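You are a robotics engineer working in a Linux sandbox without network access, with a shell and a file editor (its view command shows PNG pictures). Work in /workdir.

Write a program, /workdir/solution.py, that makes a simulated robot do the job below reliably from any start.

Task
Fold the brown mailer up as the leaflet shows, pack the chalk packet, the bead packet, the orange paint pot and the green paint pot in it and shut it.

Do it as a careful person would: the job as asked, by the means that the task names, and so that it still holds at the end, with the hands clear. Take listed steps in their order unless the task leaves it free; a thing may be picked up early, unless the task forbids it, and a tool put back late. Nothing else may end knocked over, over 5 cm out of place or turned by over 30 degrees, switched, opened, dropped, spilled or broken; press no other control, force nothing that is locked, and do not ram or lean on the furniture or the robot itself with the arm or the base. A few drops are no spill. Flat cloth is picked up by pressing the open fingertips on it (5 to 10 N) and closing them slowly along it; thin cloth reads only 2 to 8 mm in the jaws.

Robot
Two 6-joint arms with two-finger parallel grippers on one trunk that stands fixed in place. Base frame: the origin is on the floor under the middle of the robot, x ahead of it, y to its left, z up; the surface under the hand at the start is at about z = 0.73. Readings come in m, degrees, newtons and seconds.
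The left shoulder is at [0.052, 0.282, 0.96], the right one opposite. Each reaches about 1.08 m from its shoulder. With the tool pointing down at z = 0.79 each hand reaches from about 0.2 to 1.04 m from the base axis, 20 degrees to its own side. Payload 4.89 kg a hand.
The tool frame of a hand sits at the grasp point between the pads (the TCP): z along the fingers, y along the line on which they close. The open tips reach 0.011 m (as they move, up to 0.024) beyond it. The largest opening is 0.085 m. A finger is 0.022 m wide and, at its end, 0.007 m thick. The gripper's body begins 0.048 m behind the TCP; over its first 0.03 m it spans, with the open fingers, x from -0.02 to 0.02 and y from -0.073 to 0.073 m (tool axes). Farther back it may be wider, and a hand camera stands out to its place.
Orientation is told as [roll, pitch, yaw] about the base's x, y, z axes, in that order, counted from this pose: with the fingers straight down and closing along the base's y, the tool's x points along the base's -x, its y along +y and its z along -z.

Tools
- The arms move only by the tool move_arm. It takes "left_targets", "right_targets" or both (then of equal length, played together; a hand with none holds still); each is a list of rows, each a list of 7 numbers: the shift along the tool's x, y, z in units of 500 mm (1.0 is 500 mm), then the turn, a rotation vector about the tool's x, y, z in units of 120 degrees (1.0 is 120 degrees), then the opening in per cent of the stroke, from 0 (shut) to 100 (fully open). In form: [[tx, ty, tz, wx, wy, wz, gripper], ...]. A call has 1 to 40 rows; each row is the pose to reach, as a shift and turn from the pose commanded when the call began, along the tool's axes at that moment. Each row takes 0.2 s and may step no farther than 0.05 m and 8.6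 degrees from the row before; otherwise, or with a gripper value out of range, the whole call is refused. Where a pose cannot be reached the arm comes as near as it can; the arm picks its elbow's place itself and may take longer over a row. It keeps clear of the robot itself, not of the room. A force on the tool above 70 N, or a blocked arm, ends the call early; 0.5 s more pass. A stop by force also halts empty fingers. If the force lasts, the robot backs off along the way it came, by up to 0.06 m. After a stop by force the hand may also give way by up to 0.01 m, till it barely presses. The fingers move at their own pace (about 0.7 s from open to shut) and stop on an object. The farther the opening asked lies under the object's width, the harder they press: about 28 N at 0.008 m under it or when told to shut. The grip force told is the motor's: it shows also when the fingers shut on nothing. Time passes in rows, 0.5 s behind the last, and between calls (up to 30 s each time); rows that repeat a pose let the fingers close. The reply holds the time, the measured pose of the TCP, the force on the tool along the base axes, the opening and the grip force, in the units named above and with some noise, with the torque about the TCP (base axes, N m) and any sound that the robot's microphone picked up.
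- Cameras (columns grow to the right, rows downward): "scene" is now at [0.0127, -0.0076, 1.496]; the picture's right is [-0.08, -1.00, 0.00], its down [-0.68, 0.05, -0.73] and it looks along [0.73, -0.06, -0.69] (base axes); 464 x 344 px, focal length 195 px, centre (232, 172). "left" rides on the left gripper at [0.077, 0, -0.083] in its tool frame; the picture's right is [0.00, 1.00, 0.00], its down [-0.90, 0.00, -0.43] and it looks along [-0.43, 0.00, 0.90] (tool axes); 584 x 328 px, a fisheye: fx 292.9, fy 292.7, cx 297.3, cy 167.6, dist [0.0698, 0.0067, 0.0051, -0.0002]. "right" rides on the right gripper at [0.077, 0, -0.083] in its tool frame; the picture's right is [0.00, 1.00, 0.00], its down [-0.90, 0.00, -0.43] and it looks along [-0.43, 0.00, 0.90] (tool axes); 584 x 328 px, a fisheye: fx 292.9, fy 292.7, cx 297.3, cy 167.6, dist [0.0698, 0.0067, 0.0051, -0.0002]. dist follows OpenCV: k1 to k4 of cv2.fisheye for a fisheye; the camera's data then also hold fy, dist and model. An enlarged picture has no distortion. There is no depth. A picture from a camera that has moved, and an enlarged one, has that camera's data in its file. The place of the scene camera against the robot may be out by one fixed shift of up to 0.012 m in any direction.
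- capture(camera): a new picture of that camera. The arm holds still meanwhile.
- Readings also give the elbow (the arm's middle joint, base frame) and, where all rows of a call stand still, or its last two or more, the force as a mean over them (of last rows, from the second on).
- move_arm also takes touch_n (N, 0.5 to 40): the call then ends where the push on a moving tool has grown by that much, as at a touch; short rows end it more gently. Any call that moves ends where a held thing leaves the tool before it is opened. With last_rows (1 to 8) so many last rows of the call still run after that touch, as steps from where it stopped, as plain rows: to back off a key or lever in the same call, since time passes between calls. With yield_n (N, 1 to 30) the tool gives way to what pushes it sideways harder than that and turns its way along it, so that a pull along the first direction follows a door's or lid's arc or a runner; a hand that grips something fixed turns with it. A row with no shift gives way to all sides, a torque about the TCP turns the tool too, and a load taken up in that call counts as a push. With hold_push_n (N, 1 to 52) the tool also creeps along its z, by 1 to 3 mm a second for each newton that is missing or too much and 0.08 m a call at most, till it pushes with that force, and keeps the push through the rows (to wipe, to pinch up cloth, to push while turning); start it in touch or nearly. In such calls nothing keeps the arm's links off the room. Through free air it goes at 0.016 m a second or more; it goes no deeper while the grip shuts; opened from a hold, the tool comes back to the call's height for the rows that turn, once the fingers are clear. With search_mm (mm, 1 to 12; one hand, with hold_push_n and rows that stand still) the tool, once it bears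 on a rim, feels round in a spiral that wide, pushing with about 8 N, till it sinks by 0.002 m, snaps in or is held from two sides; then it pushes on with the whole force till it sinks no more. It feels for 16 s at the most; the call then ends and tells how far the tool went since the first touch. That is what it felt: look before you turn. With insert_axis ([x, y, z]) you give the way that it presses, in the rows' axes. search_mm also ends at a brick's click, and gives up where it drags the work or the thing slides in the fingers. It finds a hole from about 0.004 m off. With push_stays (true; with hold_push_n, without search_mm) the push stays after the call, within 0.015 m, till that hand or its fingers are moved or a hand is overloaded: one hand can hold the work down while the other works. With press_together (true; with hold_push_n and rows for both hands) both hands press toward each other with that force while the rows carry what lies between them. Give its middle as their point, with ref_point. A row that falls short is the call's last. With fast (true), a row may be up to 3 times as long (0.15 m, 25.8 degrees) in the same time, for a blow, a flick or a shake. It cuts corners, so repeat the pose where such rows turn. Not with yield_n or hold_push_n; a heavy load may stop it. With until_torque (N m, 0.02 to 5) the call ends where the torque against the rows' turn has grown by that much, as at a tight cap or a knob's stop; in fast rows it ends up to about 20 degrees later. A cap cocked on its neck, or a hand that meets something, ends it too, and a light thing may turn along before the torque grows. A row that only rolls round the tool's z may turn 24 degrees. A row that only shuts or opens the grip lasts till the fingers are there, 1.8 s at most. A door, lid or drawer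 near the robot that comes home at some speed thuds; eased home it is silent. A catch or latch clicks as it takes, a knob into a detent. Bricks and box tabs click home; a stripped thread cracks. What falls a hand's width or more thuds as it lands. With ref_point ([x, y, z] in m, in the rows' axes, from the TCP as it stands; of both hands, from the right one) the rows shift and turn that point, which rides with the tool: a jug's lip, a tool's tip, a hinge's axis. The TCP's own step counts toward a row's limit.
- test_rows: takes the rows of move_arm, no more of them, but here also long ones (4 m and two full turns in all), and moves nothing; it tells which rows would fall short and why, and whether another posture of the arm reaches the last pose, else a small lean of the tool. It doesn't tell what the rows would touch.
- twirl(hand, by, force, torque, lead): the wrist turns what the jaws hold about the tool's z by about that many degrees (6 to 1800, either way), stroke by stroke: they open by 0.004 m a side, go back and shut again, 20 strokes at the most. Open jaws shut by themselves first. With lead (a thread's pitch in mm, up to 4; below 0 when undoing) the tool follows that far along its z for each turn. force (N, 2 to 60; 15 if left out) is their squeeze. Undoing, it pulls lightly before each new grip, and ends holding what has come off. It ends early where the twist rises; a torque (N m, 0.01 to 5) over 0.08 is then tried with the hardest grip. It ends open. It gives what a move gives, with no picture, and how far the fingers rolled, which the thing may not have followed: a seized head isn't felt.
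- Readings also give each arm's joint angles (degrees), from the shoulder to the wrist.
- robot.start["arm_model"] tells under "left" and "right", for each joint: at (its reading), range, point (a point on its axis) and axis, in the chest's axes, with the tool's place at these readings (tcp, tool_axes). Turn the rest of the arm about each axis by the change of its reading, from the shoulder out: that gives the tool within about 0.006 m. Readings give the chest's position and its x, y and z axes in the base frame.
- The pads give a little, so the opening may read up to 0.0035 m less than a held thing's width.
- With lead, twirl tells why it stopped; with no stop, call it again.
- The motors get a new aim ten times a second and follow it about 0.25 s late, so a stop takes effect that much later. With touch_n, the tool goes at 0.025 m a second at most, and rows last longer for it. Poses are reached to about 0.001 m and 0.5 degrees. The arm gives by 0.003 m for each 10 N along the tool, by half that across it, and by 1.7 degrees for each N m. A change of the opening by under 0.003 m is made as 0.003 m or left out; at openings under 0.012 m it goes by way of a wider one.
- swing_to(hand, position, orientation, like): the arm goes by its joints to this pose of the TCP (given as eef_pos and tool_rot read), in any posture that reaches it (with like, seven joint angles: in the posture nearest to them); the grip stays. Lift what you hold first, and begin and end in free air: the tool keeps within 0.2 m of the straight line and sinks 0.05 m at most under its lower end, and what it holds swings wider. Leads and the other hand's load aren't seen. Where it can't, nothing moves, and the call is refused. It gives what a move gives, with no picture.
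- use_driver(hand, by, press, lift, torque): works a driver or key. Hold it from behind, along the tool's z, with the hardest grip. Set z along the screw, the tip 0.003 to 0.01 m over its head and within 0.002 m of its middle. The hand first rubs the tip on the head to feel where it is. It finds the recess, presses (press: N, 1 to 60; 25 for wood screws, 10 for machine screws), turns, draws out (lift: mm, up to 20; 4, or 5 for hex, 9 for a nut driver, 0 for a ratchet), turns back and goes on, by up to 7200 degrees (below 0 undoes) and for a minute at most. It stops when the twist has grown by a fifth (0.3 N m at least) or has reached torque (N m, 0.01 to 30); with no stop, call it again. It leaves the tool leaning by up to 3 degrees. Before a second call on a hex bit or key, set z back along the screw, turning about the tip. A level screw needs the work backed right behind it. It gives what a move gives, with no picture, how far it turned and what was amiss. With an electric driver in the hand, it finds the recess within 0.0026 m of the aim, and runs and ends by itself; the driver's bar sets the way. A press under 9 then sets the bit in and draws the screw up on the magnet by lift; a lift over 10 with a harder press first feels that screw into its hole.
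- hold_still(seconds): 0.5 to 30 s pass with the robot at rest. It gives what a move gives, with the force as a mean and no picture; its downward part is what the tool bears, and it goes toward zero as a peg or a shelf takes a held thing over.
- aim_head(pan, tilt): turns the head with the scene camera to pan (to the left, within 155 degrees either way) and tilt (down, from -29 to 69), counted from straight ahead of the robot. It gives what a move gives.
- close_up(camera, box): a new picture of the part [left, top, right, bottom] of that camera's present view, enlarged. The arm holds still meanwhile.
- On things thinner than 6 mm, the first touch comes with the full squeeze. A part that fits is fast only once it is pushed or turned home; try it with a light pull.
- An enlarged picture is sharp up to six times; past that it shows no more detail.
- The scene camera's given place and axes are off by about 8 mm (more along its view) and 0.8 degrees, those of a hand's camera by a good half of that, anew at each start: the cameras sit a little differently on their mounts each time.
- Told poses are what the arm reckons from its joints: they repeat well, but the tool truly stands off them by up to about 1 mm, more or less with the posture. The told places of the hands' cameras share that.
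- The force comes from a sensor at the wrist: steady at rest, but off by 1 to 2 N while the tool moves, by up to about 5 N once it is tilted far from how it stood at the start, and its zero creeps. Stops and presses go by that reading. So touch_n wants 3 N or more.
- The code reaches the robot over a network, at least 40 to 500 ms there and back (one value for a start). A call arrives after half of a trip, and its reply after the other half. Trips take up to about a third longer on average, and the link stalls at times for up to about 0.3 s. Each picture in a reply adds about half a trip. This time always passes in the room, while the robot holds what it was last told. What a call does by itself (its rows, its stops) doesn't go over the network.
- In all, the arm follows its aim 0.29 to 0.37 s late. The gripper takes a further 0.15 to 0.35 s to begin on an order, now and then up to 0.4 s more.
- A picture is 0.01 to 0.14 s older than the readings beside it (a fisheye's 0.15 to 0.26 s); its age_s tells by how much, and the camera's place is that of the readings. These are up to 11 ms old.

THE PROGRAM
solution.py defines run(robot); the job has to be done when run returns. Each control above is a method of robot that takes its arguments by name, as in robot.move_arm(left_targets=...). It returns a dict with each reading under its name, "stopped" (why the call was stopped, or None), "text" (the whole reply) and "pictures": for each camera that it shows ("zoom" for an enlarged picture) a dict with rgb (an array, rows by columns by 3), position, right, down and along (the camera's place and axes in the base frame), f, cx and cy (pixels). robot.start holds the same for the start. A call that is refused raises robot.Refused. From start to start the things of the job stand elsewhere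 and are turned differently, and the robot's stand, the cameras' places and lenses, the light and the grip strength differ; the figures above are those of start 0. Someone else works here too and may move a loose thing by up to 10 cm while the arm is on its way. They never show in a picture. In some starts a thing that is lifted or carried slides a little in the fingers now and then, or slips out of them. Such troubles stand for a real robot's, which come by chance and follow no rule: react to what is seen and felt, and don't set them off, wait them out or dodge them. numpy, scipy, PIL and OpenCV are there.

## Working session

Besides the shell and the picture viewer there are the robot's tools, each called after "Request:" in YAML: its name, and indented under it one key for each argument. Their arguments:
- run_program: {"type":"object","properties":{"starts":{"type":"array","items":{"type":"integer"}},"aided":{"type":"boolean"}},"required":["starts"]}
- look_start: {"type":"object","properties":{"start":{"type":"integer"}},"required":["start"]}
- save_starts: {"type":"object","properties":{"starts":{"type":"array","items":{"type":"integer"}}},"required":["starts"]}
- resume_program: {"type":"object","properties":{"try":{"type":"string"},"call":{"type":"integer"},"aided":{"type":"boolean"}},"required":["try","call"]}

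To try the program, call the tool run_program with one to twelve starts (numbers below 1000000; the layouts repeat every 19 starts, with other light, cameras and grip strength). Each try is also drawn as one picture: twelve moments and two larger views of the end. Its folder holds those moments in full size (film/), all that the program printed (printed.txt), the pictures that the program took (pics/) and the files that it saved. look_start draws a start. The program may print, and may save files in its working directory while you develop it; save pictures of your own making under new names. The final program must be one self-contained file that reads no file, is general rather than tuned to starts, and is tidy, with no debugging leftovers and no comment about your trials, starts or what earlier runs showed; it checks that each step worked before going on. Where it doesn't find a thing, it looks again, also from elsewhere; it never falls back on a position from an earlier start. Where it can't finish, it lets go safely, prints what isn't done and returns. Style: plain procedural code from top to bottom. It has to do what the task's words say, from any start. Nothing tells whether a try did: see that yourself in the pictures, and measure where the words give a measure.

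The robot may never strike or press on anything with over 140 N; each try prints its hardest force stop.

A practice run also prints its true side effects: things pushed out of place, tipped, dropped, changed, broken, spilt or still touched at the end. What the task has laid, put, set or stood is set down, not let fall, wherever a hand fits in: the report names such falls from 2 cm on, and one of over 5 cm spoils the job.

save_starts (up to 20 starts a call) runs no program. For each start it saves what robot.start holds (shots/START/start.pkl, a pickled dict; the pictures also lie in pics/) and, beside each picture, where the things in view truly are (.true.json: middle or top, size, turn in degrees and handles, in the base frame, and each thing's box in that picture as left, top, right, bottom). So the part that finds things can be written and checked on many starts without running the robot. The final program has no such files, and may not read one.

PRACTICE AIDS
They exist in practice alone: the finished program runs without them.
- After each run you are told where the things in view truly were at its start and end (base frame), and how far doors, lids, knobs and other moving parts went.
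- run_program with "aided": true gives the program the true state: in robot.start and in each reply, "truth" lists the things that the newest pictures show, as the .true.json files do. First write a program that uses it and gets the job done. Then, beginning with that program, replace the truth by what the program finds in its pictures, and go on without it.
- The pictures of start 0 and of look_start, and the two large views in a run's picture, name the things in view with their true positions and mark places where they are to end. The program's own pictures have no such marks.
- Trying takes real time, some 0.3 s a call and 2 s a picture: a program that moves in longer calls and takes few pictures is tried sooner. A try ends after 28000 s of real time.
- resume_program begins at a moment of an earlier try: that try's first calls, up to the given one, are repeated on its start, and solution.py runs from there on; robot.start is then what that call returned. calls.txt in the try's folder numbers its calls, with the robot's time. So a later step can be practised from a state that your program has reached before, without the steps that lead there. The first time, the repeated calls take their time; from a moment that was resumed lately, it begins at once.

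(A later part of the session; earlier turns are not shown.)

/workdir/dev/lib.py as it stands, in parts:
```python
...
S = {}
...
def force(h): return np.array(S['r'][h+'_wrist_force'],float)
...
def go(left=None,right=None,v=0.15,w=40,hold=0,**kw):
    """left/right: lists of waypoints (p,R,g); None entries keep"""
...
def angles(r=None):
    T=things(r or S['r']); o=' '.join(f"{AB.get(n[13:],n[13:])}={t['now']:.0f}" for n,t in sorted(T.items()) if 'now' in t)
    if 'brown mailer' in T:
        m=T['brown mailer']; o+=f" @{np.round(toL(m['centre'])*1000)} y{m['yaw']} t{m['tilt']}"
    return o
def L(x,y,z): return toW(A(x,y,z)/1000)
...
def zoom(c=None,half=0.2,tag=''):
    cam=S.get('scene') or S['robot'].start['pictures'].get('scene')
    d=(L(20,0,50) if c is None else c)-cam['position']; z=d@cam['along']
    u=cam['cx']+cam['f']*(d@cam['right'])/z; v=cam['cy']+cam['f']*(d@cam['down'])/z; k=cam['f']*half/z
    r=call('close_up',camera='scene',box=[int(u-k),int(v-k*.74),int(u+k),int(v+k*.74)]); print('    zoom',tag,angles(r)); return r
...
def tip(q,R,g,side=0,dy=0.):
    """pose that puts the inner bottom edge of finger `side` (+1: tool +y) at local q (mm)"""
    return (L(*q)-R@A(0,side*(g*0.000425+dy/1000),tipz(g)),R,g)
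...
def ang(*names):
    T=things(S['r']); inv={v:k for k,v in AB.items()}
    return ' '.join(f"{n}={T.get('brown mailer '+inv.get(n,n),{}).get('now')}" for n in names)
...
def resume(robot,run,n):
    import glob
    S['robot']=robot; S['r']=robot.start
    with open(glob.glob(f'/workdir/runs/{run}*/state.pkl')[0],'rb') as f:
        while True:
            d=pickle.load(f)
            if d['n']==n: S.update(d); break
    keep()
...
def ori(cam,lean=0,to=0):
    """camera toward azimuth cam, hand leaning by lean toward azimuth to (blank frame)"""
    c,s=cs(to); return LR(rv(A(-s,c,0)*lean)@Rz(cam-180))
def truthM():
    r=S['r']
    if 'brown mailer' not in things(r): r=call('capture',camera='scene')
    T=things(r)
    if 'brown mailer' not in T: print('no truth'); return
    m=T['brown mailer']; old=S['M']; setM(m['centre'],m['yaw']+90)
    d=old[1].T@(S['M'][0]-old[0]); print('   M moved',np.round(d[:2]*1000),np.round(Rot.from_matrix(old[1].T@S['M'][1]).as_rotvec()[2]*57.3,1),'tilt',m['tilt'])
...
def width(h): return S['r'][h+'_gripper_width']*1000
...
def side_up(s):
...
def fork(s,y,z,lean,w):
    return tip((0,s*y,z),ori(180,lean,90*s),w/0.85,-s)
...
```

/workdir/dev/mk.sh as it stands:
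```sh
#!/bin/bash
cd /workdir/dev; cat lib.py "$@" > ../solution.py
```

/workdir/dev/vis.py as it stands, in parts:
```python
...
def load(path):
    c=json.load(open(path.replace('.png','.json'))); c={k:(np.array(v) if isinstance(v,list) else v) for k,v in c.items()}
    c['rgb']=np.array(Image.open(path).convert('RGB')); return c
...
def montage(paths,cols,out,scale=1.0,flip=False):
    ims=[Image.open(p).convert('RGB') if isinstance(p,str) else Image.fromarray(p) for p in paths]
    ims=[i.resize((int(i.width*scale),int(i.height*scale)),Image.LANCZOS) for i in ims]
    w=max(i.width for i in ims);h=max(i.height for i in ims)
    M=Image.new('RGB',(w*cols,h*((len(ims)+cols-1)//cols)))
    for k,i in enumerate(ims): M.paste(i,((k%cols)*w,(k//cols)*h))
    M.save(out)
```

```bash
cd /workdir; cat dev/e4.py; echo ------; cat dev/e5.py; echo ------; cat dev/vis.py; echo -----
```

```text
def run(robot):
    begin(robot)
    go(left=tip((10,-5,60),ori(90,30,90),0))
    P,z=scoop('right',(-124.3,-35),180,65,-90)
    pin('left',10,-5,ori(90,30,90))
    scoop2('right',P,z,65,48)
    if now('F')<10: return
    R=ori(-90)
    go(right=[tip((-59,-35,44),R,g) for g in (100,80,60,40,20)]+[tip((-59,-35,38),R,10),tip((-59,-35,38),R,0)],v=0.01,hold=4); print('grip',width('right'),force('right'),tq('right'),angles())
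    unpin('left'); go(left=park('left'),v=0.25); print(force('right'),tq('right'),angles())
    carry("right",[((0.68,0.19),45),((0.68,0.17),90)]); truthM()
    R=ori(-90)
    go(right=[tip((-59,-35,38),R,10),tip((-75,-35,38),R,80),tip((-75,-35,100),R,80)],v=0.05); truthM(); print(angles(),S['n'])
    R=ori(90,25,180); H=(-59,35)
    go(right=[tip((-150,35,100),ori(180),0),tip((-150,35,100),R,0),tip((-130,35,30),R,0)],v=0.2)
    pin('left',25,35,ori(0,40,0),16)
    def on(b): return onwall(H,180,b,np.interp(b,[20,70],[58,50]),R)
    go(right=[on(b) for b in range(40,91,10)],v=0.08); print(ang('F'),force('right'))
    for a,t in ((128,0),(128,20),(145,0),(155,0),(165,0),(175,0)):
        r=go(right=[on(b) for b in np.linspace(85,a,8)],v=0.06,hold=3); print(a,ang('F','lfe','rfe'),force('right'),tipat('right'),force('left'),S['n'])
        if r['stopped']: break
        if t: call('hold_still',seconds=t); print('  held',ang('F'),force('right'))
        f=force('right')
        go(right=[on(b) for b in np.linspace(a,60,8)],v=0.08,hold=3); print('   free',angles(),S['n'])
        if np.linalg.norm(f)>28: break
    zoom(L(0,0,30),0.2)
------
def run(robot):
    resume(robot,'019',32); truthM()
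    R=ori(90,25,180); go(right=tip((-110,35,110),R,0))
    unpin('left')
    go(left=[tip((150,0,100),ori(45,20,0),0),tip((300,0,60),ori(90,3,0),100)],right=[tip((-110,0,110),ori(135,20,180),0),tip((-35,0,100),ori(180,15,180),0)],v=0.2)
    P,z=scoop('left',(297.5,0),0,60,90)
    go(right=tip((-22,0,60),ori(180,15,180),0)); pin('right',-10,0,ori(180,15,180))
    scoop2('left',P,z,60,50,d=4)
    lid_up()
    R=ori(0,50,0)
    go(left=[tip((270,0,120),ori(45,25,0),0),tip((240,0,42),R,0),tip((115,0,38),R,0)],v=0.2)
    R=ori(0,40,0)
    def on(b): return onwall((58,0),0,b,52,R)
    go(left=[on(b) for b in np.linspace(50,140,10)],v=0.06,hold=2); print(angles(),force('left'),force('right'),S['n'])
    unpin('right',10); go(right=[tip((-25,0,70),ori(180,25,180),0),tip((-45,0,80),ori(180,35,180),0)],v=0.08); print(angles(),force('left'))
    for a in (150,160,170,178):
        go(left=[on(a-5),on(a)],v=0.04,hold=3); print(a,angles(),force('left'),S['n'])
        if now('B')>157: break
    zoom(L(0,0,60),0.25)
    call('hold_still',seconds=10)
    go(left=[on(b) for b in np.linspace(a,75,8)]+[tip((200,0,50),R,0),tip((270,0,60),R,0)],v=0.06,hold=3); print('   free',angles(),S['n'])
    truthM()
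    go(left=[tip((300,0,230),ori(45,20,0),0),(A(0.55,0.5,1.0),R0,0)],right=[tip((-70,-35,100),ori(135,20,180),30),tip((-63,-35,100),ori(90),50)],v=0.25)
    R=ori(90)
    go(right=[tip((-59,-35,38),R,50),tip((-59,-35,38),R,0)],hold=5); print(width('right'),angles())
    carry('right',[((0.68,0.21),45),((0.68,0.19),0)])
    R=ori(90)
    go(right=[tip((-59,-35,38),R,50)],hold=3); go(right=[tip((-59,-35,110),R,50)]); truthM(); print(angles(),S['n'])
    go(right=[tip((-59,-75,110),ori(180),0)],v=0.2)
    pinbase(-1)
    go(left=tip((60,280,120),ori(100,40,100),0),v=0.25)
    ear(1,1); go(left=tip((-60,200,100),ori(135,30,120),0))
    ear(1,-1); zoom(L(0,0,40),0.2)
------
import numpy as np, cv2, json, glob, sys
from PIL import Image
def load(path):
    c=json.load(open(path.replace('.png','.json'))); c={k:(np.array(v) if isinstance(v,list) else v) for k,v in c.items()}
    c['rgb']=np.array(Image.open(path).convert('RGB')); return c
def project(c,P):
    d=np.asarray(P,float)-c['position']; x,y,z=d@c['right'],d@c['down'],d@c['along']
    if c.get('model')=='fisheye':
        r=np.hypot(x,y)+1e-12; th=np.arctan2(r,z); k=c['dist']; t2=th*th
        s=th*(1+t2*(k[0]+t2*(k[1]+t2*(k[2]+t2*k[3]))))/r
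        return np.stack([c['cx']+c['f']*x*s,c['cy']+c['fy']*y*s],-1)
    z=np.maximum(z,1e-6)
    return np.stack([c['cx']+c['f']*x/z,c['cy']+c['f']*y/z],-1)
def rect(c,o,ex,ey,w,h,res):
    u,v=np.meshgrid(np.arange(w),np.arange(h)); P=o+u[...,None]*res*np.array(ex)+v[...,None]*res*np.array(ey)
    m=project(c,P).astype(np.float32)-0.5
    ok=(m[...,0]>=0)&(m[...,1]>=0)&(m[...,0]<c['rgb'].shape[1]-1)&(m[...,1]<c['rgb'].shape[0]-1)
    return cv2.remap(c['rgb'],m[...,0],m[...,1],cv2.INTER_CUBIC),ok
def grid(im,x0,y0,sx,sy,step=10):
    # x0,y0 mm at pixel 0; sx, sy mm per px
    im=im.copy(); H,W=im.shape[:2]; ov=im.copy()
    for x in range(-500,501,step):
        u=int(round((x-x0)/sx))
        if 0<=u<W:
            cv2.line(ov,(u,0),(u,H),(255,0,0) if x%50==0 else (0,0,255),1)
            if x%(2*step)==0: cv2.putText(im,str(x),(u-10,12),0,0.4,(255,255,0)); cv2.putText(ov,str(x),(u-10,12),0,0.4,(255,255,0))
        v=int(round((x-y0)/sy))
        if 0<=v<H:
            cv2.line(ov,(0,v),(W,v),(255,0,0) if x%50==0 else (0,0,255),1)
            if x%(2*step)==0: cv2.putText(im,str(x),(0,v+4),0,0.4,(255,255,0)); cv2.putText(ov,str(x),(0,v+4),0,0.4,(255,255,0))
    return cv2.addWeighted(im,0.8,ov,0.2,0)
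def montage(paths,cols,out,scale=1.0,flip=False):
    ims=[Image.open(p).convert('RGB') if isinstance(p,str) else Image.fromarray(p) for p in paths]
    ims=[i.resize((int(i.width*scale),int(i.height*scale)),Image.LANCZOS) for i in ims]
    w=max(i.width for i in ims);h=max(i.height for i in ims)
    M=Image.new('RGB',(w*cols,h*((len(ims)+cols-1)//cols)))
    for k,i in enumerate(ims): M.paste(i,((k%cols)*w,(k//cols)*h))
    M.save(out)
-----
```

View /workdir/start0/pics/000_scene.png

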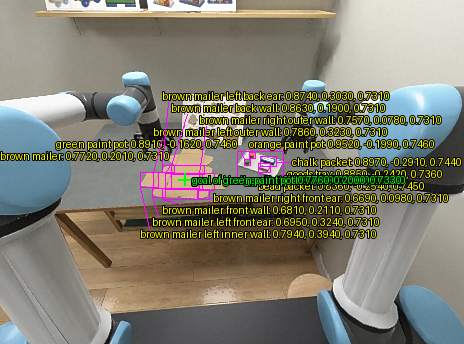

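```bash
cd /workdir; ls runs; ls runs/026_start17 runs/026_start17/pics runs/026_start17/film; cat runs/026_start17/printed.txt | tail -50; ls pics | head -50
```

```text
002_start0
003_start0
004_start17
005_start0
006_start17
007_start17
008_start17
009_start17
010_start17
011_start17
012_start17
013_start17
014_start17
015_start17
016_start17
017_start17
018_start17
019_start17
020_start17
021_start17
022_start17
023_start17
024_start17
025_start17
026_start17
runs/026_start17:
calls.txt
film
film.png
pics
printed.txt
solution.py
state.pkl

runs/026_start17/film:
00_52s.png
01_64s.png
02_90s.png
03_103s.png
04_116s.png
05_129s.png
06_136s.png
07_159s.png
08_185s.png
09_208s.png
10_234s.png
11_260s.png

runs/026_start17/pics:
084_zoom.json
084_zoom.png
114_zoom.json
114_zoom.png
   M moved [1. 0.] 0.0 tilt 0
   pin right 5.7 [ 4.8 -0.5 20. ]
   scoop z 0.0 [-0.4 11.1 -0.5] [1.  7.8 1.3] B=-0 F=91 lbe=0 lfe=-38 lw=0 LO=1 Lid=4 rfe=-38 rw=0 RO=0 tuck flap=42 @[-7.  1.  1.] y0.0 t0
grip 3.3 [ 0.  -2.3  0.1] B=-0 F=91 lbe=0 lfe=-38 lw=0 LO=1 Lid=0 rfe=-38 rw=0 RO=0 tuck flap=88 @[-7.  1.  1.] y0.0 t0
B=93 F=91 lbe=0 lfe=-38 lw=0 LO=1 Lid=14 rbe=0 rfe=-38 RO=0 tuck flap=-18 @[-6.  1.  1.] y0.0 t0
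free B=41 F=91 lbe=0 lfe=-38 LO=1 LT=-0 rbe=0 rfe=-38 RO=0 RT=-0 tuck flap=9 @[-6.  1.  1.] y0.0 t0 49
B=131 F=91 lbe=0 lfe=-38 lw=0 LO=0 Lid=-43 rbe=0 rfe=-38 rw=0 RO=0 @[-6.  1.  1.] y0.0 t0 [-0.6  6.2  6.1] [-0.3 -6.1 20.7] 51
B=134 F=91 lbe=-0 lfe=-38 lw=0 Lid=-21 rbe=-0 rfe=-38 rw=0 RO=0 tuck flap=4 @[-7.  1.  1.] y0.0 t0 [0.1 2.3 2.2]
150 B=138 F=91 lbe=-4 lfe=-38 lw=0 Lid=-26 rbe=-4 rfe=-38 rw=0 RO=0 tuck flap=1 @[-9. -0.  1.] y0.0 t0 [1.1 2.4 6.4] 55
160 B=141 F=91 lbe=-9 lfe=-38 lw=0 Lid=-30 rbe=-9 rfe=-38 rw=0 RO=0 tuck flap=-2 @[-10.  -0.   1.] y0.0 t0 [-1.   5.8 16.7] 56
170 B=145 F=91 lbe=-18 lfe=-38 lw=0 Lid=-34 rbe=-18 rfe=-38 rw=0 RO=0 tuck flap=-6 @[-10.  -0.   1.] y0.0 t0 [-4.6  6.4 28.8] 57
178 B=149 F=91 lbe=-28 lfe=-38 lw=0 Lid=-37 rbe=-28 rfe=-38 rw=0 RO=0 tuck flap=-9 @[-10.  -0.   1.] y0.0 t0 [-7.4  7.3 38.6] 58
    zoom  B=150 F=91 lbe=-29 lfe=-38 lw=0 Lid=-37 rbe=-29 rfe=-38 rw=0 RO=0 tuck flap=-9 @[-10.  -0.   1.] y0.0 t0
   free B=139 F=91 lbe=-38 lfe=-38 lw=0 LO=0 Lid=-20 rbe=-38 rfe=-38 rw=0 tuck flap=4 @[ 7. -2.  1.] y0.0 t0 61
   M moved [ 7. -2.] 0.0 tilt 0
2.9 B=92 F=90 lfe=-38 LO=0 Lid=-21 rbe=-38 rfe=-38 RI=0 rw=0 RO=0 RT=0 @[ 0. -1.  2.] y0.0 t0
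   carried [-0.6 -0.6  0.5] [ 0.2  -0.05  0.01] 0.0029
   M moved [-1. -1.] 0.0 tilt 0
B=90 F=90 lfe=-38 lw=0 Lid=-21 rbe=-38 rfe=-38 rw=0 RO=0 RT=0 tuck flap=4 @[0. 0. 1.] y-90.0 t0 66
   pin right 7.6 [ 0.5 -3.1 13.7]
  ear 1 1 [-0.7  1.4 -1.6] B=87 F=88 lbe=133 lfe=-38 LI=-0 lw=0 LO=0 LT=-0 rbe=-38 rfe=-38 RO=0 @[0. 0. 1.] y-90.0 t0
   free B=87 F=88 lbe=77 LI=-0 lw=0 LO=0 LT=-0 rbe=-38 rfe=-38 RO=0 RT=0 @[0. 0. 1.] y-90.0 t0 77
  ear 1 -1 [ 0.9  0.5 -0.1] B=89 F=85 lbe=77 lfe=134 LI=-0 LO=0 LT=-0 rbe=-38 rfe=-38 RO=0 RT=0 @[0. 0. 1.] y-90.0 t0
   free B=90 F=85 lbe=62 lfe=78 lw=0 LO=0 LT=-0 rbe=-38 rfe=-38 RO=0 RT=-0 @[0. 0. 1.] y-90.0 t0 82
    zoom  B=90 F=85 lbe=62 lfe=78 lw=0 LO=0 LT=-0 rbe=-38 rfe=-38 RO=0 RT=-0 @[0. 0. 1.] y-90.0 t0
```

View /workdir/runs/026_start17/pics/114_zoom.png

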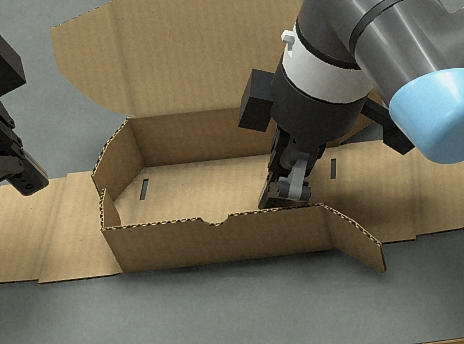

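```bash
cd /workdir; cat runs/025_start17/solution.py | sed -n '/^def run/,$p'; cat runs/025_start17/printed.txt; cat shots/0/pics/*scene.true.json | head -c 3000
```

```text
def run(robot):
    resume(robot,'023',79); s=1; h='left'
    truthM()
    go(left=tip((0,230,100),ori(135,20,90),0))
    side_up(1)
    go(left=[tip((0,260,130),ori(180,25,90),60),fork(s,215,75,50,55),fork(s,185,75,50,55)],v=0.15); print(angles())
    for k in [(150,95,50,55),(115,107,50,55),(85,108,50,55),(58,99,50,55),(48,72.5,30,52),(53,48,10,41),(68,38,0,25),(78,36,0,15),(83,36,0,8),(86,36,0,2)]:
        r=go(left=fork(s,*k),v=0.05,hold=2); print(k,ang('F','B','lfe','lbe','LO','LT','LI'),force(h),width(h),S['n'],[l for l in r['text'].split('\n') if not l.startswith(('left','right','chest','head','time'))])
        if k[0] in (48,68,86): zoom(L(0,50,40),0.13)
    go(left=[fork(s,75,36,0,25)],hold=3); go(left=[fork(s,75,100,0,25)]); print(angles(),S['n']); zoom(L(0,50,40),0.13)
   M moved [-3.  0.] 1.0 tilt 0
   repin 1.0 [ 3.2 -3.4 18.2]
   scoop z -0.4 [-0.8 11.2  1.1] [-0.5  3.2  0. ] B=76 F=76 lbe=80 lfe=79 LI=41 lw=0 LO=0 LT=15 Lid=-26 rbe=-10 rfe=-1 RI=-0 RO=0 RT=-0 @[-0. -1.  1.] y-89.0 t0
grip 2.9 [0.5 5.  0.5] B=76 F=76 lbe=80 lfe=79 LI=73 lw=0 LO=6 LT=12 Lid=-26 rbe=-10 rfe=-1 RI=-0 RO=0 RT=-0 @[-0. -1.  1.] y-89.0 t0
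30 B=76 F=76 lbe=80 lfe=79 LI=49 lw=0 LO=35 LT=5 Lid=-26 rbe=-10 rfe=-1 RI=-0 RO=0 RT=-0 @[-0. -1.  1.] y-89.0 t0 [ 1.  -1.6 -3.8]
60 B=76 F=76 lbe=80 lfe=80 LI=26 lw=0 LO=62 LT=0 Lid=-26 rbe=-10 rfe=-1 RI=-0 RO=2 RT=-0 @[-0. -1.  3.] y-89.0 t1 [ 0.8 -0.9 -7.4]
88 B=75 F=76 lbe=89 lfe=89 LI=4 lw=0 LO=88 LT=-3 Lid=-26 rbe=-10 rfe=-1 RI=-0 RO=2 RT=-0 @[-0. -1.  4.] y-89.0 t2 [ 1.6  1.6 -7.1]
free B=75 F=76 lbe=80 lfe=79 LI=27 lw=0 LO=42 LT=1 Lid=-26 rbe=-10 rfe=-1 RI=-0 RO=1 RT=-0 @[-1.  0.  1.] y-89.0 t0 93
B=75 F=76 lbe=80 lfe=79 LI=27 LO=42 LT=1 Lid=-26 rbe=-10 rfe=-1 RI=-0 rw=0 RO=1 RT=-0 @[-1.  0.  1.] y-89.0 t0
(150, 95, 50, 55) F=76.3 B=74.8 lfe=78.8 lbe=79.9 LO=51.3 LT=1.4 LI=27.4 [ 0.4  0.5 -1.1] 53.900000000000006 95 []
(115, 107, 50, 55) F=76.1 B=74.3 lfe=82.7 lbe=82.0 LO=68.2 LT=2.2 LI=30.9 [ 0.8  1.5 -1.4] 53.900000000000006 96 []
(85, 108, 50, 55) F=76.1 B=74.2 lfe=86.8 lbe=86.6 LO=81.2 LT=3.6 LI=35.6 [ 0.6  1.  -1.3] 53.900000000000006 97 []
(58, 99, 50, 55) F=76.1 B=74.2 lfe=90.4 lbe=90.6 LO=90.4 LT=6.6 LI=46.5 [ 0.9  1.2 -0.6] 53.900000000000006 98 []
(48, 72.5, 30, 52) F=76.1 B=74.2 lfe=91.9 lbe=91.8 LO=90.8 LT=13.3 LI=76.7 [0.3 1.5 0.9] 51.3 99 []
    zoom  B=74 F=76 lbe=92 lfe=92 LI=77 lw=0 LO=91 LT=13 Lid=-26 rbe=-10 rfe=-1 RI=-0 RO=1 RT=-0 @[-1.  0.  1.] y-89.0 t0
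(53, 48, 10, 41) F=76.1 B=74.2 lfe=90.2 lbe=90.3 LO=90.2 LT=10.7 LI=113.0 [0.3 1.1 1.1] 40.5 101 []
(68, 38, 0, 25) F=76.2 B=74.5 lfe=89.7 lbe=89.5 LO=89.9 LT=18.1 LI=120.3 [-0.4 -5.2  4.5] 32.800000000000004 102 []
    zoom  B=74 F=76 lbe=90 lfe=90 LI=120 lw=0 LO=90 LT=19 Lid=-26 rbe=-10 rfe=-1 RI=-0 RO=1 RT=-0 @[-1.  0.  1.] y-89.0 t0
(78, 36, 0, 15) F=76.4 B=74.9 lfe=89.5 lbe=89.4 LO=89.7 LT=25.1 LI=116.7 [  0.1 -12.3   8.6] 29.9 104 []
(83, 36, 0, 8) F=76.6 B=75.3 lfe=89.4 lbe=89.4 LO=89.6 LT=27.9 LI=115.8 [  0.2 -13.6   7.9] 28.8 105 []
(86, 36, 0, 2) F=76.9 B=75.9 lfe=89.4 lbe=89.4 LO=89.6 LT=30.4 LI=115.6 [  0.3 -11.6   8.5] 26.8 106 []
    zoom  B=76 F=77 lbe=89 lfe=89 LI=116 lw=0 LO=90 LT=31 Lid=-26 rbe=-10 rfe=-1 RI=-0 RO=1 RT=-0 @[-1.  2.  1.] y-89.0 t0
   !!STOP stopped in row 3 (left hand): the held thing left the tool; the commanded pose is now the measured one
B=77 F=77 lbe=80 lfe=80 LI=76 lw=0 LO=60 LT=16 Lid=-26 rbe=-10 rfe=-1 RI=-0 RO=0 RT=-0 @[-1.  2.  1.] y-89.0 t0 109
    zoom  B=77 F=77 lbe=80 lfe=80 LI=77 lw=0 LO=60 LT=16 Lid=-26 rbe=-10 rfe=-1 RI=-0 RO=0 RT=-0 @[-1.  2.  1.] y-89.0 t0
{"time_s": 0.0, "things": [{"name": "brown mailer", "centre": [0.772, 0.201, 0.731], "size": [0.181, 0.118, 0.003], "yaw": -97.0, "tilt": 0, "foot_top_z": [0.73, 0.733], "box": [165, 173, 202, 189]}, {"name": "chalk packet", "centre": [0.897, -0.291, 0.744], "size": [0.04, 0.086, 0.02], "yaw": 149.0, "tilt": 0, "foot_top_z": [0.734, 0.754], "box": [260, 156, 276, 166]}, {"name": "brown mailer inside", "top": [0.776, 0.2, 0.733], "size": [0.137, 0.091], "yaw": -97.0}, {"name": "bead packet", "centre": [0.836, -0.254, 0.745], "size": [0.04, 0.062, 0.022], "yaw": 149.0, "tilt": 0, "foot_top_z": [0.734, 0.756], "box": [258, 163, 270, 172]}, {"name": "orange paint pot", "centre":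 [0.952, -0.199, 0.746], "size": [0.035, 0.035, 0.024], "yaw": 149.0, "tilt": 0, "foot_top_z": [0.734, 0.758], "box": [249, 152, 255, 158]}, {"name": "green paint pot", "centre": [0.891, -0.162, 0.746], "size": [0.035, 0.035, 0.024], "yaw": 149.0, "tilt": 0, "foot_top_z": [0.734, 0.758], "box": [244, 159, 250, 165]}, {"name": "brown mailer front wall", "centre": [0.681, 0.211, 0.731], "moves": "turns", "axis": [0.11, 0.99, 0.0], "pivot": [0.713, 0.208, 0.731], "now": 0.0, "shut_open": [90.0, 0.0], "box": [162, 188, 198, 199]}, {"name": "brown mailer left front ear", "centre": [0.695, 0.324, 0.731], "handles": [[0.701, 0.344, 0.731]], "moves": "turns", "axis": [0.99, -0.11, 0.0], "pivot": [0.69, 0.298, 0.731], "now": -0.0, "shut_open": [90.0, 0.0], "box": [152, 188, 165, 197]}, {"name": "brown mailer left outer wall", "centre": [0.786, 0.323, 0.731], "moves": "turns", "axis": [0.99, -0.11, 0.0], "pivot": [0.782, 0.291, 0.731], "now": -0.0, "shut_open": [90.0, 0.0], "box": [153, 172, 171, 188]}, {"name": "brown mailer right front ear", "centre": [0.669, 0.098, 0.731], "handles": [[0.67, 0.077, 0.731]], "moves": "turns", "axis": [-0.99, 0.11, 0.0], "pivot": [0.67, 0.125, 0.731], "now": -0.0, "shut_open": [90.0, 0.0], "box": [197, 189, 209, 199]}, {"name": "goods tray", "centre": [0.885, -0.242, 0.736], "size": [0.16, 0.24, 0.012], "yaw": 149.0, "tilt": 0, "foot_top_z": [0.73, 0.742], "box": [237, 151, 283, 178]}, {"name": "brown mailer left wall top", "centre": [0.79, 0.359, 0.731], "moves": "turns", "axis": [0.99, -0.11, 0.0], "pivot": [0.789, 0.356, 0.731], "now": 0.0, "shut_open": [90.0, 0.0]}, {"name": "brown mailer left inner wall", "centre": [0.794, 0.394, 0.731], "handles": [[0.797, 0.418, 0.731]], "moves": "turns", "axis": [0.99, -0.11, 0.0], "pivot": [0.79, 0.362,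 0.731], "now": 0.0, "shut_open": [90.0, 0.0], "box": [140, 172, 158, 187]}, {"name": "brown mailer right outer wall", "centre": [0.757, 0.078, 0.731], "moves": "turns", "axis": [-0.99, 0.11, 0.0], "pivot": [0.761, 0.111, 0.731], "now": -0.0, "shut_open": [90.0, 0.0], "box": [199, 173, 214, 190]}, {"name": "brown mailer back wall", "centre": [0.863, 0.19, 0.731], "moves": "turns", "axis": [-0.11, -0.99, 0.0], "pivot": [0.83, 0.194, 0.731], "now": -0.0, "shut_open": [90.0, 0.0], "box": [171, 165, 204, 174]}, {"na
```

```bash
cd /workdir/dev; cat > e6.py <<'EOF'
def run(robot):
    resume(robot,'026',82); s=1; h='left'
    truthM()
    go(left=tip((0,230,110),ori(135,20,90),0))
    side_up(1)
    go(left=[tip((0,260,130),ori(180,25,90),60),fork(s,215,75,50,55),fork(s,185,75,50,55)],v=0.15); print(angles())
    for k in [(150,95,50,55),(115,107,50,55),(85,108,50,55),(58,99,50,55),(48,72.5,30,52),(53,48,10,41),(68,38,0,25),(78,36,0,15),(83,36,0,8),(86,36,0,2)]:
        r=go(left=fork(s,*k),v=0.05,hold=2); print(k,ang('F','B','lfe','lbe','LO','LT','LI'),force(h),width(h),S['n'],[l for l in r['text'].split('\n') if not l.startswith(('left','right','chest','head','time'))])
        if k[0] in (68,86): zoom(L(0,50,40),0.13)
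    go(left=[fork(s,75,36,0,25)],hold=3); go(left=[fork(s,75,100,0,25)]); print(angles(),S['n']); zoom(L(0,50,40),0.13)
EOF
./mk.sh e6.py
```

```text
(no output)
```

Request:
resume_program:
  try: "026_start17"
  call: 82
  aided: true

```text
start 17: the program ran to its end; ended at 319 s after 30 calls; force stops 0; side effects: kit is still touched; picture: runs/027_start17/film.png
truly, at the start (base frame, m): brown mailer middle [0.696, 0.162, 0.731], turned -93.0 degrees; chalk packet middle [0.723, -0.224, 0.744], turned 45.0 degrees; brown mailer inside top [0.7, 0.162, 0.733], turned -93.0 degrees; bead packet middle [0.774, -0.173, 0.745], turned 45.0 degrees; orange paint pot middle [0.799, -0.299, 0.746], turned 45.0 degrees; green paint pot middle [0.85, -0.249, 0.746], turned 45.0 degrees; brown mailer front wall middle [0.605, 0.167, 0.731], turned to 0.0 degrees (shut 90.0, open 0.0); brown mailer left front ear middle [0.613, 0.281, 0.731], turned to -0.0 degrees (shut 90.0, open 0.0); brown mailer right front ear middle [0.599, 0.054, 0.731], turned to -0.0 degrees (shut 90.0, open 0.0); brown mailer left outer wall middle [0.704, 0.285, 0.731], turned to -0.0 degrees (shut 90.0, open 0.0); brown mailer left wall top middle [0.706, 0.321, 0.731], turned to 0.0 degrees (shut 90.0, open 0.0); brown mailer right outer wall middle [0.689, 0.039, 0.731], turned to -0.0 degrees (shut 90.0, open 0.0); brown mailer left inner wall middle [0.708, 0.356, 0.731], turned to 0.0 degrees (shut 90.0, open 0.0); brown mailer back wall middle [0.788, 0.156, 0.731], turned to -0.0 degrees (shut 90.0, open 0.0); brown mailer right wall top middle [0.687, 0.003, 0.731], turned to 0.0 degrees (shut 90.0, open 0.0); brown mailer left back ear middle [0.793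, 0.27, 0.731], turned to 0.0 degrees (shut 90.0, open 0.0)
truly, at the end (base frame, m): brown mailer middle [0.678, 0.191, 0.731], turned -90.0 degrees; brown mailer inside top [0.682, 0.191, 0.733], turned -90.0 degrees; green paint pot middle [0.85, -0.249, 0.746], turned 45.0 degrees; brown mailer left inner wall middle [0.678, 0.295, 0.804], turned to 71.8 degrees (shut 90.0, open 0.0); brown mailer front wall middle [0.614, 0.191, 0.763], turned to 82.1 degrees (shut 90.0, open 0.0); brown mailer left wall top middle [0.678, 0.323, 0.786], turned to 29.4 degrees (shut 90.0, open 0.0); brown mailer back wall middle [0.741, 0.191, 0.764], turned to 81.7 degrees (shut 90.0, open 0.0); brown mailer right outer wall middle [0.678, 0.067, 0.732], turned to 0.7 degrees (shut 90.0, open 0.0); brown mailer left back ear middle [0.716, 0.283, 0.766], turned to 80.3 degrees (shut 90.0, open 0.0); brown mailer left front ear middle [0.64, 0.283, 0.766], turned to 80.6 degrees (shut 90.0, open 0.0); brown mailer right front ear middle [0.599, 0.083, 0.76], turned to -37.5 degrees (shut 90.0, open 0.0); brown mailer left lid wing middle [0.776, 0.294, 0.846], turned to 0.1 degrees (shut 90.0, open 0.0); brown mailer left outer wall middle [0.678, 0.302, 0.757], turned to 51.1 degrees (shut 90.0, open 0.0); brown mailer right back ear middle [0.757, 0.082, 0.76], turned to -36.4 degrees (shut 90.0, open 0.0); brown mailer right wall top middle [0.678, 0.031, 0.732], turned to -0.1 degrees (shut 90.0, open 0.0); brown mailer lid middle [0.776, 0.191, 0.845], turned to -22.5 degrees (shut 90.0, open 0.0)
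truly, parts that move: brown mailer front wall turns from 90 (shut) to 0 (open) degrees: 0 at the start, 0 to 91.9 on the way, 82.1 at the end; brown mailer left front ear turns from 90 (shut) to 0 (open) degrees: -0 at the start, -38 to 134.3 on the way, 80.6 at the end; brown mailer right front ear turns from 90 (shut) to 0 (open) degrees: -0 at the start, -38 to -0 on the way, -37.5 at the end; brown mailer left outer wall turns from 90 (shut) to 0 (open) degrees: -0 at the start, -0 to 90.4 on the way, 51.1 at the end; brown mailer left wall top turns from 90 (shut) to 0 (open) degrees: 0 at the start, -0.1 to 58 on the way, 29.4 at the end; brown mailer right outer wall turns from 90 (shut) to 0 (open) degrees: -0 at the start, -0 to 2.7 on the way, 0.7 at the end; brown mailer left inner wall turns from 90 (shut) to 0 (open) degrees: 0 at the start, -0.1 to 127.5 on the way, 71.8 at the end; brown mailer back wall turns from 90 (shut) to 0 (open) degrees: -0 at the start, -0 to 159.7 on the way, 81.7 at the end
   M moved [0. 0.] 0.0 tilt 0
   repin 1.0 [ 3.4 -3.5 18. ]
   scoop z -0.2 [1.3 6.9 0.5] [-0.2  3.9  0.3] B=90 F=85 lbe=62 lfe=78 LI=30 lw=0 LO=0 LT=22 Lid=-22 rbe=-37 rfe=-38 RO=0 RT=-0 @[0. 0. 1.] y-90.0 t0
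grip 2.9 [ 0.7 -0.3  0.5] B=89 F=85 lbe=62 lfe=78 LI=60 lw=0 LO=7 LT=23 Lid=-22 rbe=-37 rfe=-38 RO=0 RT=-0 @[-1.  0.  1.] y-90.0 t0
30 B=81 F=85 lbe=73 lfe=78 LI=40 lw=0 LO=35 LT=14 Lid=-22 rbe=-37 rfe=-38 RO=0 RT=-0 @[-1.  1.  2.] y-90.0 t0 [-0.4 -4.7 -6.4]
60 B=84 F=84 lbe=84 lfe=84 LI=22 lw=0 LO=58 LT=7 Lid=-22 rbe=-36 rfe=-38 RO=3 RT=-0 @[-1.  1.  5.] y-90.0 t3 [-1.  -1.3 -8.4]
88 B=84 F=84 lbe=89 lfe=89 LI=0 lw=0 LO=85 LT=3 Lid=-22 rbe=-36 rfe=-38 RO=3 RT=-0 @[-1.  1.  6.] y-90.0 t3 [-1.3  2.7 -7.7]
free B=84 F=84 lbe=79 lfe=79 LI=19 lw=0 LT=10 Lid=-22 rbe=-36 rfe=-38 rw=0 RO=0 RT=-0 @[-1.  1.  1.] y-90.0 t0 96
B=84 F=84 lbe=79 lfe=79 LI=19 LO=40 LT=10 Lid=-22 rbe=-36 rfe=-38 rw=0 RO=0 RT=-0 @[-1.  1.  1.] y-90.0 t0
(150, 95, 50, 55) F=82.7 B=82.5 lfe=80.5 lbe=80.3 LO=49.4 LT=9.8 LI=20.0 [ 0.9  0.4 -1.2] 55.199999999999996 98 []
(115, 107, 50, 55) F=81.8 B=81.0 lfe=84.4 lbe=84.1 LO=66.3 LT=11.1 LI=22.9 [ 0.5  0.6 -0.9] 55.199999999999996 99 []
(85, 108, 50, 55) F=81.8 B=81.0 lfe=87.3 lbe=87.2 LO=79.5 LT=12.8 LI=26.3 [ 1.1  1.1 -0.9] 55.199999999999996 100 []
(58, 99, 50, 55) F=81.8 B=81.0 lfe=89.9 lbe=89.9 LO=90.3 LT=16.2 LI=33.6 [ 0.5  0.8 -0.3] 55.199999999999996 101 []
(48, 72.5, 30, 52) F=81.8 B=81.0 lfe=90.0 lbe=90.0 LO=90.4 LT=27.6 LI=61.9 [2.3 0.8 1.4] 52.8 102 []
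(53, 48, 10, 41) F=81.8 B=81.0 lfe=89.4 lbe=89.4 LO=89.1 LT=26.1 LI=99.6 [-0.2  0.8  1.2] 40.7 103 []
(68, 38, 0, 25) F=81.8 B=81.2 lfe=89.6 lbe=89.6 LO=90.0 LT=22.4 LI=127.5 [-1.3 -2.1  0.8] 25.3 104 []
    zoom  B=81 F=82 lbe=90 lfe=90 LI=128 lw=0 LO=90 LT=22 Lid=-22 rbe=-36 rfe=-38 RO=0 RT=-0 @[-1.  1.  1.] y-90.0 t0
(78, 36, 0, 15) F=81.9 B=81.4 lfe=89.9 lbe=89.9 LO=90.4 LT=40.1 LI=124.9 [ 0.4 -4.8 -0.4] 16.5 106 []
(83, 36, 0, 8) F=82.1 B=81.5 lfe=90.0 lbe=90.0 LO=90.4 LT=55.3 LI=122.2 [ 0.3 -1.2 -0.5] 9.9 107 []
(86, 36, 0, 2) F=82.1 B=81.6 lfe=89.9 lbe=90.0 LO=90.4 LT=58.0 LI=121.5 [-2.9  1.8  0.3] 9.2 108 []
    zoom  B=82 F=82 lbe=90 lfe=90 LI=121 lw=0 LO=90 LT=58 Lid=-22 rbe=-36 rfe=-38 RO=1 RT=-0 @[-1.  2.  1.] y-90.0 t0
B=82 F=82 lbe=80 lfe=81 LI=72 lw=0 LO=51 LT=29 Lid=-22 rbe=-36 rfe=-38 RO=1 RT=-0 @[-1.  2.  1.] y-90.0 t0 111
    zoom  B=82 F=82 lbe=80 lfe=81 LI=72 lw=0 LO=51 LT=29 Lid=-22 rbe=-36 rfe=-38 RO=1 RT=-0 @[-1.  2.  1.] y-90.0 t0
```

```bash
cd /workdir; ls runs/027*/pics; python3 -c "
import sys; sys.path.insert(0,'dev'); from vis import *
montage(sorted(glob.glob('runs/027*/pics/*.png')),3,'pics/m.png',1.1)"
```

```text
141_zoom.json
141_zoom.png
146_zoom.json
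146_zoom.png
149_zoom.json
149_zoom.png
```

View /workdir/pics/m.png

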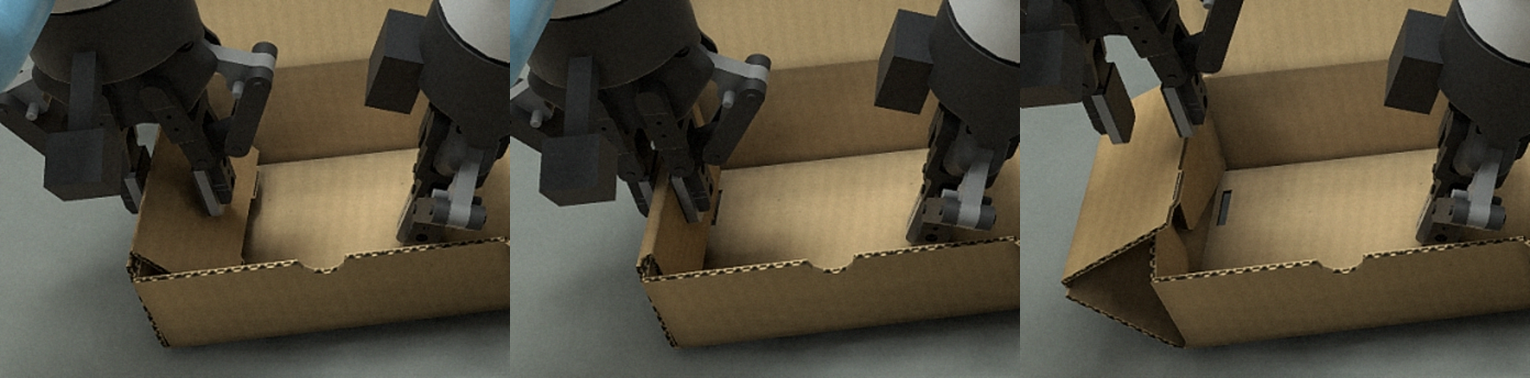

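```bash
cd /workdir/dev; cat >> lib.py <<'EOF'
def extra(): return [l for l in S['r']['text'].split('\n') if not l.startswith(('left','right','chest','head','time','force stops'))]
EOF
cat > e6.py <<'EOF'
def run(robot):
    resume(robot,'027',108); s=1; h='left'
    for k in [(87,36,0,0),(87,33,0,0),(87,30,0,0),(87,27,0,0),(87,24,0,0),(87,20,0,0)]:
        r=go(left=fork(s,*k),v=0.02,hold=2); print(k,ang('F','B','lfe','lbe','LO','LT','LI'),force(h),width(h),S['n'],extra())
        if force(h)[2]>35: break
    zoom(L(0,50,40),0.13)
    go(left=[fork(s,83,k[1],0,17)],hold=3); print(angles(),extra());go(left=[fork(s,83,100,0,17)]); print(angles(),S['n']); zoom(L(0,50,40),0.13)
EOF
./mk.sh e6.py
```

```text
(no output)
```

Request:
resume_program:
  try: "027_start17"
  call: 108
  aided: true

```text
start 17: the program ran to its end; ended at 327 s after 10 calls; force stops 0; side effects: kit is still touched; picture: runs/028_start17/film.png
truly, at the start (base frame, m): brown mailer middle [0.696, 0.162, 0.731], turned -93.0 degrees; chalk packet middle [0.723, -0.224, 0.744], turned 45.0 degrees; brown mailer inside top [0.7, 0.162, 0.733], turned -93.0 degrees; bead packet middle [0.774, -0.173, 0.745], turned 45.0 degrees; orange paint pot middle [0.799, -0.299, 0.746], turned 45.0 degrees; green paint pot middle [0.85, -0.249, 0.746], turned 45.0 degrees; brown mailer front wall middle [0.605, 0.167, 0.731], turned to 0.0 degrees (shut 90.0, open 0.0); brown mailer left front ear middle [0.613, 0.281, 0.731], turned to -0.0 degrees (shut 90.0, open 0.0); brown mailer right front ear middle [0.599, 0.054, 0.731], turned to -0.0 degrees (shut 90.0, open 0.0); brown mailer left outer wall middle [0.704, 0.285, 0.731], turned to -0.0 degrees (shut 90.0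, open 0.0); brown mailer left wall top middle [0.706, 0.321, 0.731], turned to 0.0 degrees (shut 90.0, open 0.0); brown mailer right outer wall middle [0.689, 0.039, 0.731], turned to -0.0 degrees (shut 90.0, open 0.0); brown mailer left inner wall middle [0.708, 0.356, 0.731], turned to 0.0 degrees (shut 90.0, open 0.0); brown mailer back wall middle [0.788, 0.156, 0.731], turned to -0.0 degrees (shut 90.0, open 0.0); brown mailer right wall top middle [0.687, 0.003, 0.731], turned to 0.0 degrees (shut 90.0, open 0.0); brown mailer left back ear middle [0.793, 0.27, 0.731], turned to 0.0 degrees (shut 90.0, open 0.0)
truly, at the end (base frame, m): brown mailer middle [0.678, 0.192, 0.731], turned -90.0 degrees; chalk packet middle [0.723, -0.224, 0.744], turned 45.0 degrees; brown mailer inside top [0.682, 0.192, 0.733], turned -90.0 degrees; bead packet middle [0.774, -0.173, 0.745], turned 45.0 degrees; brown mailer left inner wall middle [0.678, 0.295, 0.802], turned to 71.9 degrees (shut 90.0, open 0.0); brown mailer front wall middle [0.614, 0.192, 0.763], turned to 82.2 degrees (shut 90.0, open 0.0); brown mailer left wall top middle [0.678, 0.324, 0.786], turned to 32.8 degrees (shut 90.0, open 0.0); brown mailer back wall middle [0.741, 0.192, 0.764], turned to 82.0 degrees (shut 90.0, open 0.0); brown mailer right outer wall middle [0.678, 0.068, 0.732], turned to 0.4 degrees (shut 90.0, open 0.0); brown mailer left back ear middle [0.716, 0.283, 0.766], turned to 80.5 degrees (shut 90.0, open 0.0); brown mailer right front ear middle [0.598, 0.084, 0.76], turned to -37.5 degrees (shut 90.0, open 0.0); brown mailer left front ear middle [0.64, 0.283, 0.766], turned to 80.7 degrees (shut 90.0, open 0.0); brown mailer left lid wing middle [0.776, 0.295, 0.846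], turned to 0.1 degrees (shut 90.0, open 0.0); brown mailer left outer wall middle [0.678, 0.303, 0.757], turned to 51.3 degrees (shut 90.0, open 0.0); brown mailer right back ear middle [0.756, 0.083, 0.76], turned to -36.4 degrees (shut 90.0, open 0.0); brown mailer right wall top middle [0.677, 0.032, 0.732], turned to -0.1 degrees (shut 90.0, open 0.0)
truly, parts that move: brown mailer front wall turns from 90 (shut) to 0 (open) degrees: 0 at the start, 0 to 85 on the way, 82.2 at the end; brown mailer left front ear turns from 90 (shut) to 0 (open) degrees: -0 at the start, -0 to 90 on the way, 80.7 at the end; brown mailer right front ear turns from 90 (shut) to 0 (open) degrees: -0 at the start, -37.8 to -0 on the way, -37.5 at the end; brown mailer left outer wall turns from 90 (shut) to 0 (open) degrees: -0 at the start, -0 to 90.4 on the way, 51.3 at the end; brown mailer left wall top turns from 90 (shut) to 0 (open) degrees: 0 at the start, -0.1 to 60.4 on the way, 32.8 at the end; brown mailer right outer wall turns from 90 (shut) to 0 (open) degrees: -0 at the start, -0 to 2.7 on the way, 0.4 at the end; brown mailer left inner wall turns from 90 (shut) to 0 (open) degrees: 0 at the start, -0.1 to 127.5 on the way, 71.9 at the end; brown mailer back wall turns from 90 (shut) to 0 (open) degrees: -0 at the start, -0 to 89.5 on the way, 82 at the end
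(87, 36, 0, 0) F=82.1 B=81.7 lfe=89.9 lbe=90.0 LO=90.4 LT=58.4 LI=121.1 [-1.7  1.8 -0.4] 9.2 109 []
(87, 33, 0, 0) F=82.1 B=81.7 lfe=90.0 lbe=90.0 LO=90.4 LT=58.8 LI=120.7 [-1.6  3.7  5. ] 9.2 110 []
(87, 30, 0, 0) F=82.1 B=81.8 lfe=90.0 lbe=90.0 LO=90.4 LT=59.1 LI=120.5 [-4.4  3.7 13.2] 9.2 111 []
(87, 27, 0, 0) F=82.1 B=81.8 lfe=90.0 lbe=90.0 LO=90.4 LT=59.4 LI=120.2 [-4.7  4.1 18. ] 9.2 112 []
(87, 24, 0, 0) F=82.1 B=81.8 lfe=90.0 lbe=90.0 LO=90.4 LT=59.7 LI=119.9 [-7.1  4.6 24.7] 9.2 113 []
(87, 20, 0, 0) F=82.1 B=81.9 lfe=90.0 lbe=90.0 LO=90.4 LT=60.3 LI=119.3 [-10.3   5.   34.2] 9.2 114 []
    zoom  B=82 F=82 lbe=90 lfe=90 LI=119 lw=0 LO=90 LT=60 rbe=-36 rfe=-38 RO=1 RT=-0 @[-1.  2.  1.] y-90.0 t0
B=82 F=82 lbe=90 lfe=90 LI=120 lw=0 LO=90 LT=58 rbe=-36 rfe=-38 RO=1 RT=-0 @[-1.  2.  1.] y-90.0 t0 []
B=82 F=82 lbe=80 lfe=81 LI=72 lw=0 LO=51 LT=33 rbe=-36 rfe=-38 RO=0 RT=-0 @[-1.  3.  1.] y-90.0 t0 117
    zoom  B=82 F=82 lbe=80 lfe=81 LI=72 lw=0 LO=51 LT=33 rbe=-36 rfe=-38 RO=0 RT=-0 @[-1.  3.  1.] y-90.0 t0
```

```bash
cd /workdir; cat > /tmp/a.py <<'EOF'
import json,glob,numpy as np
from collections import defaultdict
D=defaultdict(list)
for f in glob.glob('shots/*/pics/*.true.json'):
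    T={t['name']:t for t in json.load(open(f))['things']}
    if 'brown mailer' not in T: continue
    m=T['brown mailer']; a=np.radians(m['yaw']+90); R=np.array([[np.cos(a),np.sin(a)],[-np.sin(a),np.cos(a)]])
    for n,t in T.items():
        if 'pivot' in t:
            p=R@(np.array(t['pivot'][:2])-m['centre'][:2])*1000; c=R@(np.array(t['centre'][:2])-m['centre'][:2])*1000
            h=R@(np.array(t['handles'][0][:2])-m['centre'][:2])*1000 if 'handles' in t else [0,0]
            D[n[13:]].append([*p,*c,*h,*t['shut_open']])
np.set_printoptions(precision=2,suppress=True,linewidth=200)
for n,v in sorted(D.items()): v=np.unique(np.array(v),axis=0); print(f'{n:18s}',len(v),v.mean(0),v.std(0)[:2])
EOF
python3 /tmp/a.py
```

```text
back wall          19 [58.99 -0.07 91.64 -0.08  0.    0.   90.    0.  ] [0.36 0.46]
front wall         18 [-58.94   0.09 -91.21   0.11   0.     0.    90.     0.  ] [0.46 0.42]
left back ear      15 [ 92.24  87.34  90.2  113.81  86.34 134.24  90.     0.  ] [0.69 0.64]
left front ear     18 [-92.01  87.53 -89.97 113.87 -86.3  134.5   90.     0.  ] [0.7  0.62]
left inner wall    14 [  0.   162.61   0.05 194.72   0.04 218.92  90.     0.  ] [1.08 0.44]
left lid wing      5 [179.77  79.82 181.76 103.72 193.67 127.77  90.     0.  ] [0.72 0.98]
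left outer wall    19 [  0.18  90.88   0.14 123.51   0.     0.    90.     0.  ] [0.78 0.44]
left wall top      16 [  0.02 155.8    0.25 159.4    0.     0.    90.     0.  ] [1.1  0.33]
lid                4 [123.78   0.42 181.64   0.82   0.     0.    90.     0.  ] [0.34 0.37]
right back ear     7 [  92.16  -87.39   90.   -113.81   86.25 -134.1    90.      0.  ] [0.55 0.54]
right front ear    16 [ -92.3   -87.2   -90.36 -113.46  -86.59 -134.17   90.      0.  ] [0.57 0.49]
right inner wall   4 [  -0.31 -162.71   -0.17 -194.47   -0.43 -219.15   90.      0.  ] [0.64 0.45]
right lid wing     1 [ 180.48  -78.37  182.52 -102.63  194.42 -126.89   90.      0.  ] [0. 0.]
right outer wall   13 [  -0.05  -90.69   -0.27 -123.61    0.      0.     90.      0.  ] [0.51 0.35]
right wall top     7 [  -0.32 -155.88   -0.38 -159.31    0.      0.     90.      0.  ] [0.73 0.41]
tuck flap          1 [238.2    0.97 267.34   1.9  288.36   1.41  90.     0.  ] [0. 0.]
```

```bash
cd /workdir; ls runs/028*/pics; python3 -c "
import sys; sys.path.insert(0,'dev'); from vis import *
montage(sorted(glob.glob('runs/028*/pics/*.png')),2,'pics/m.png',1.5)"
```

```text
154_zoom.json
154_zoom.png
157_zoom.json
157_zoom.png
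```

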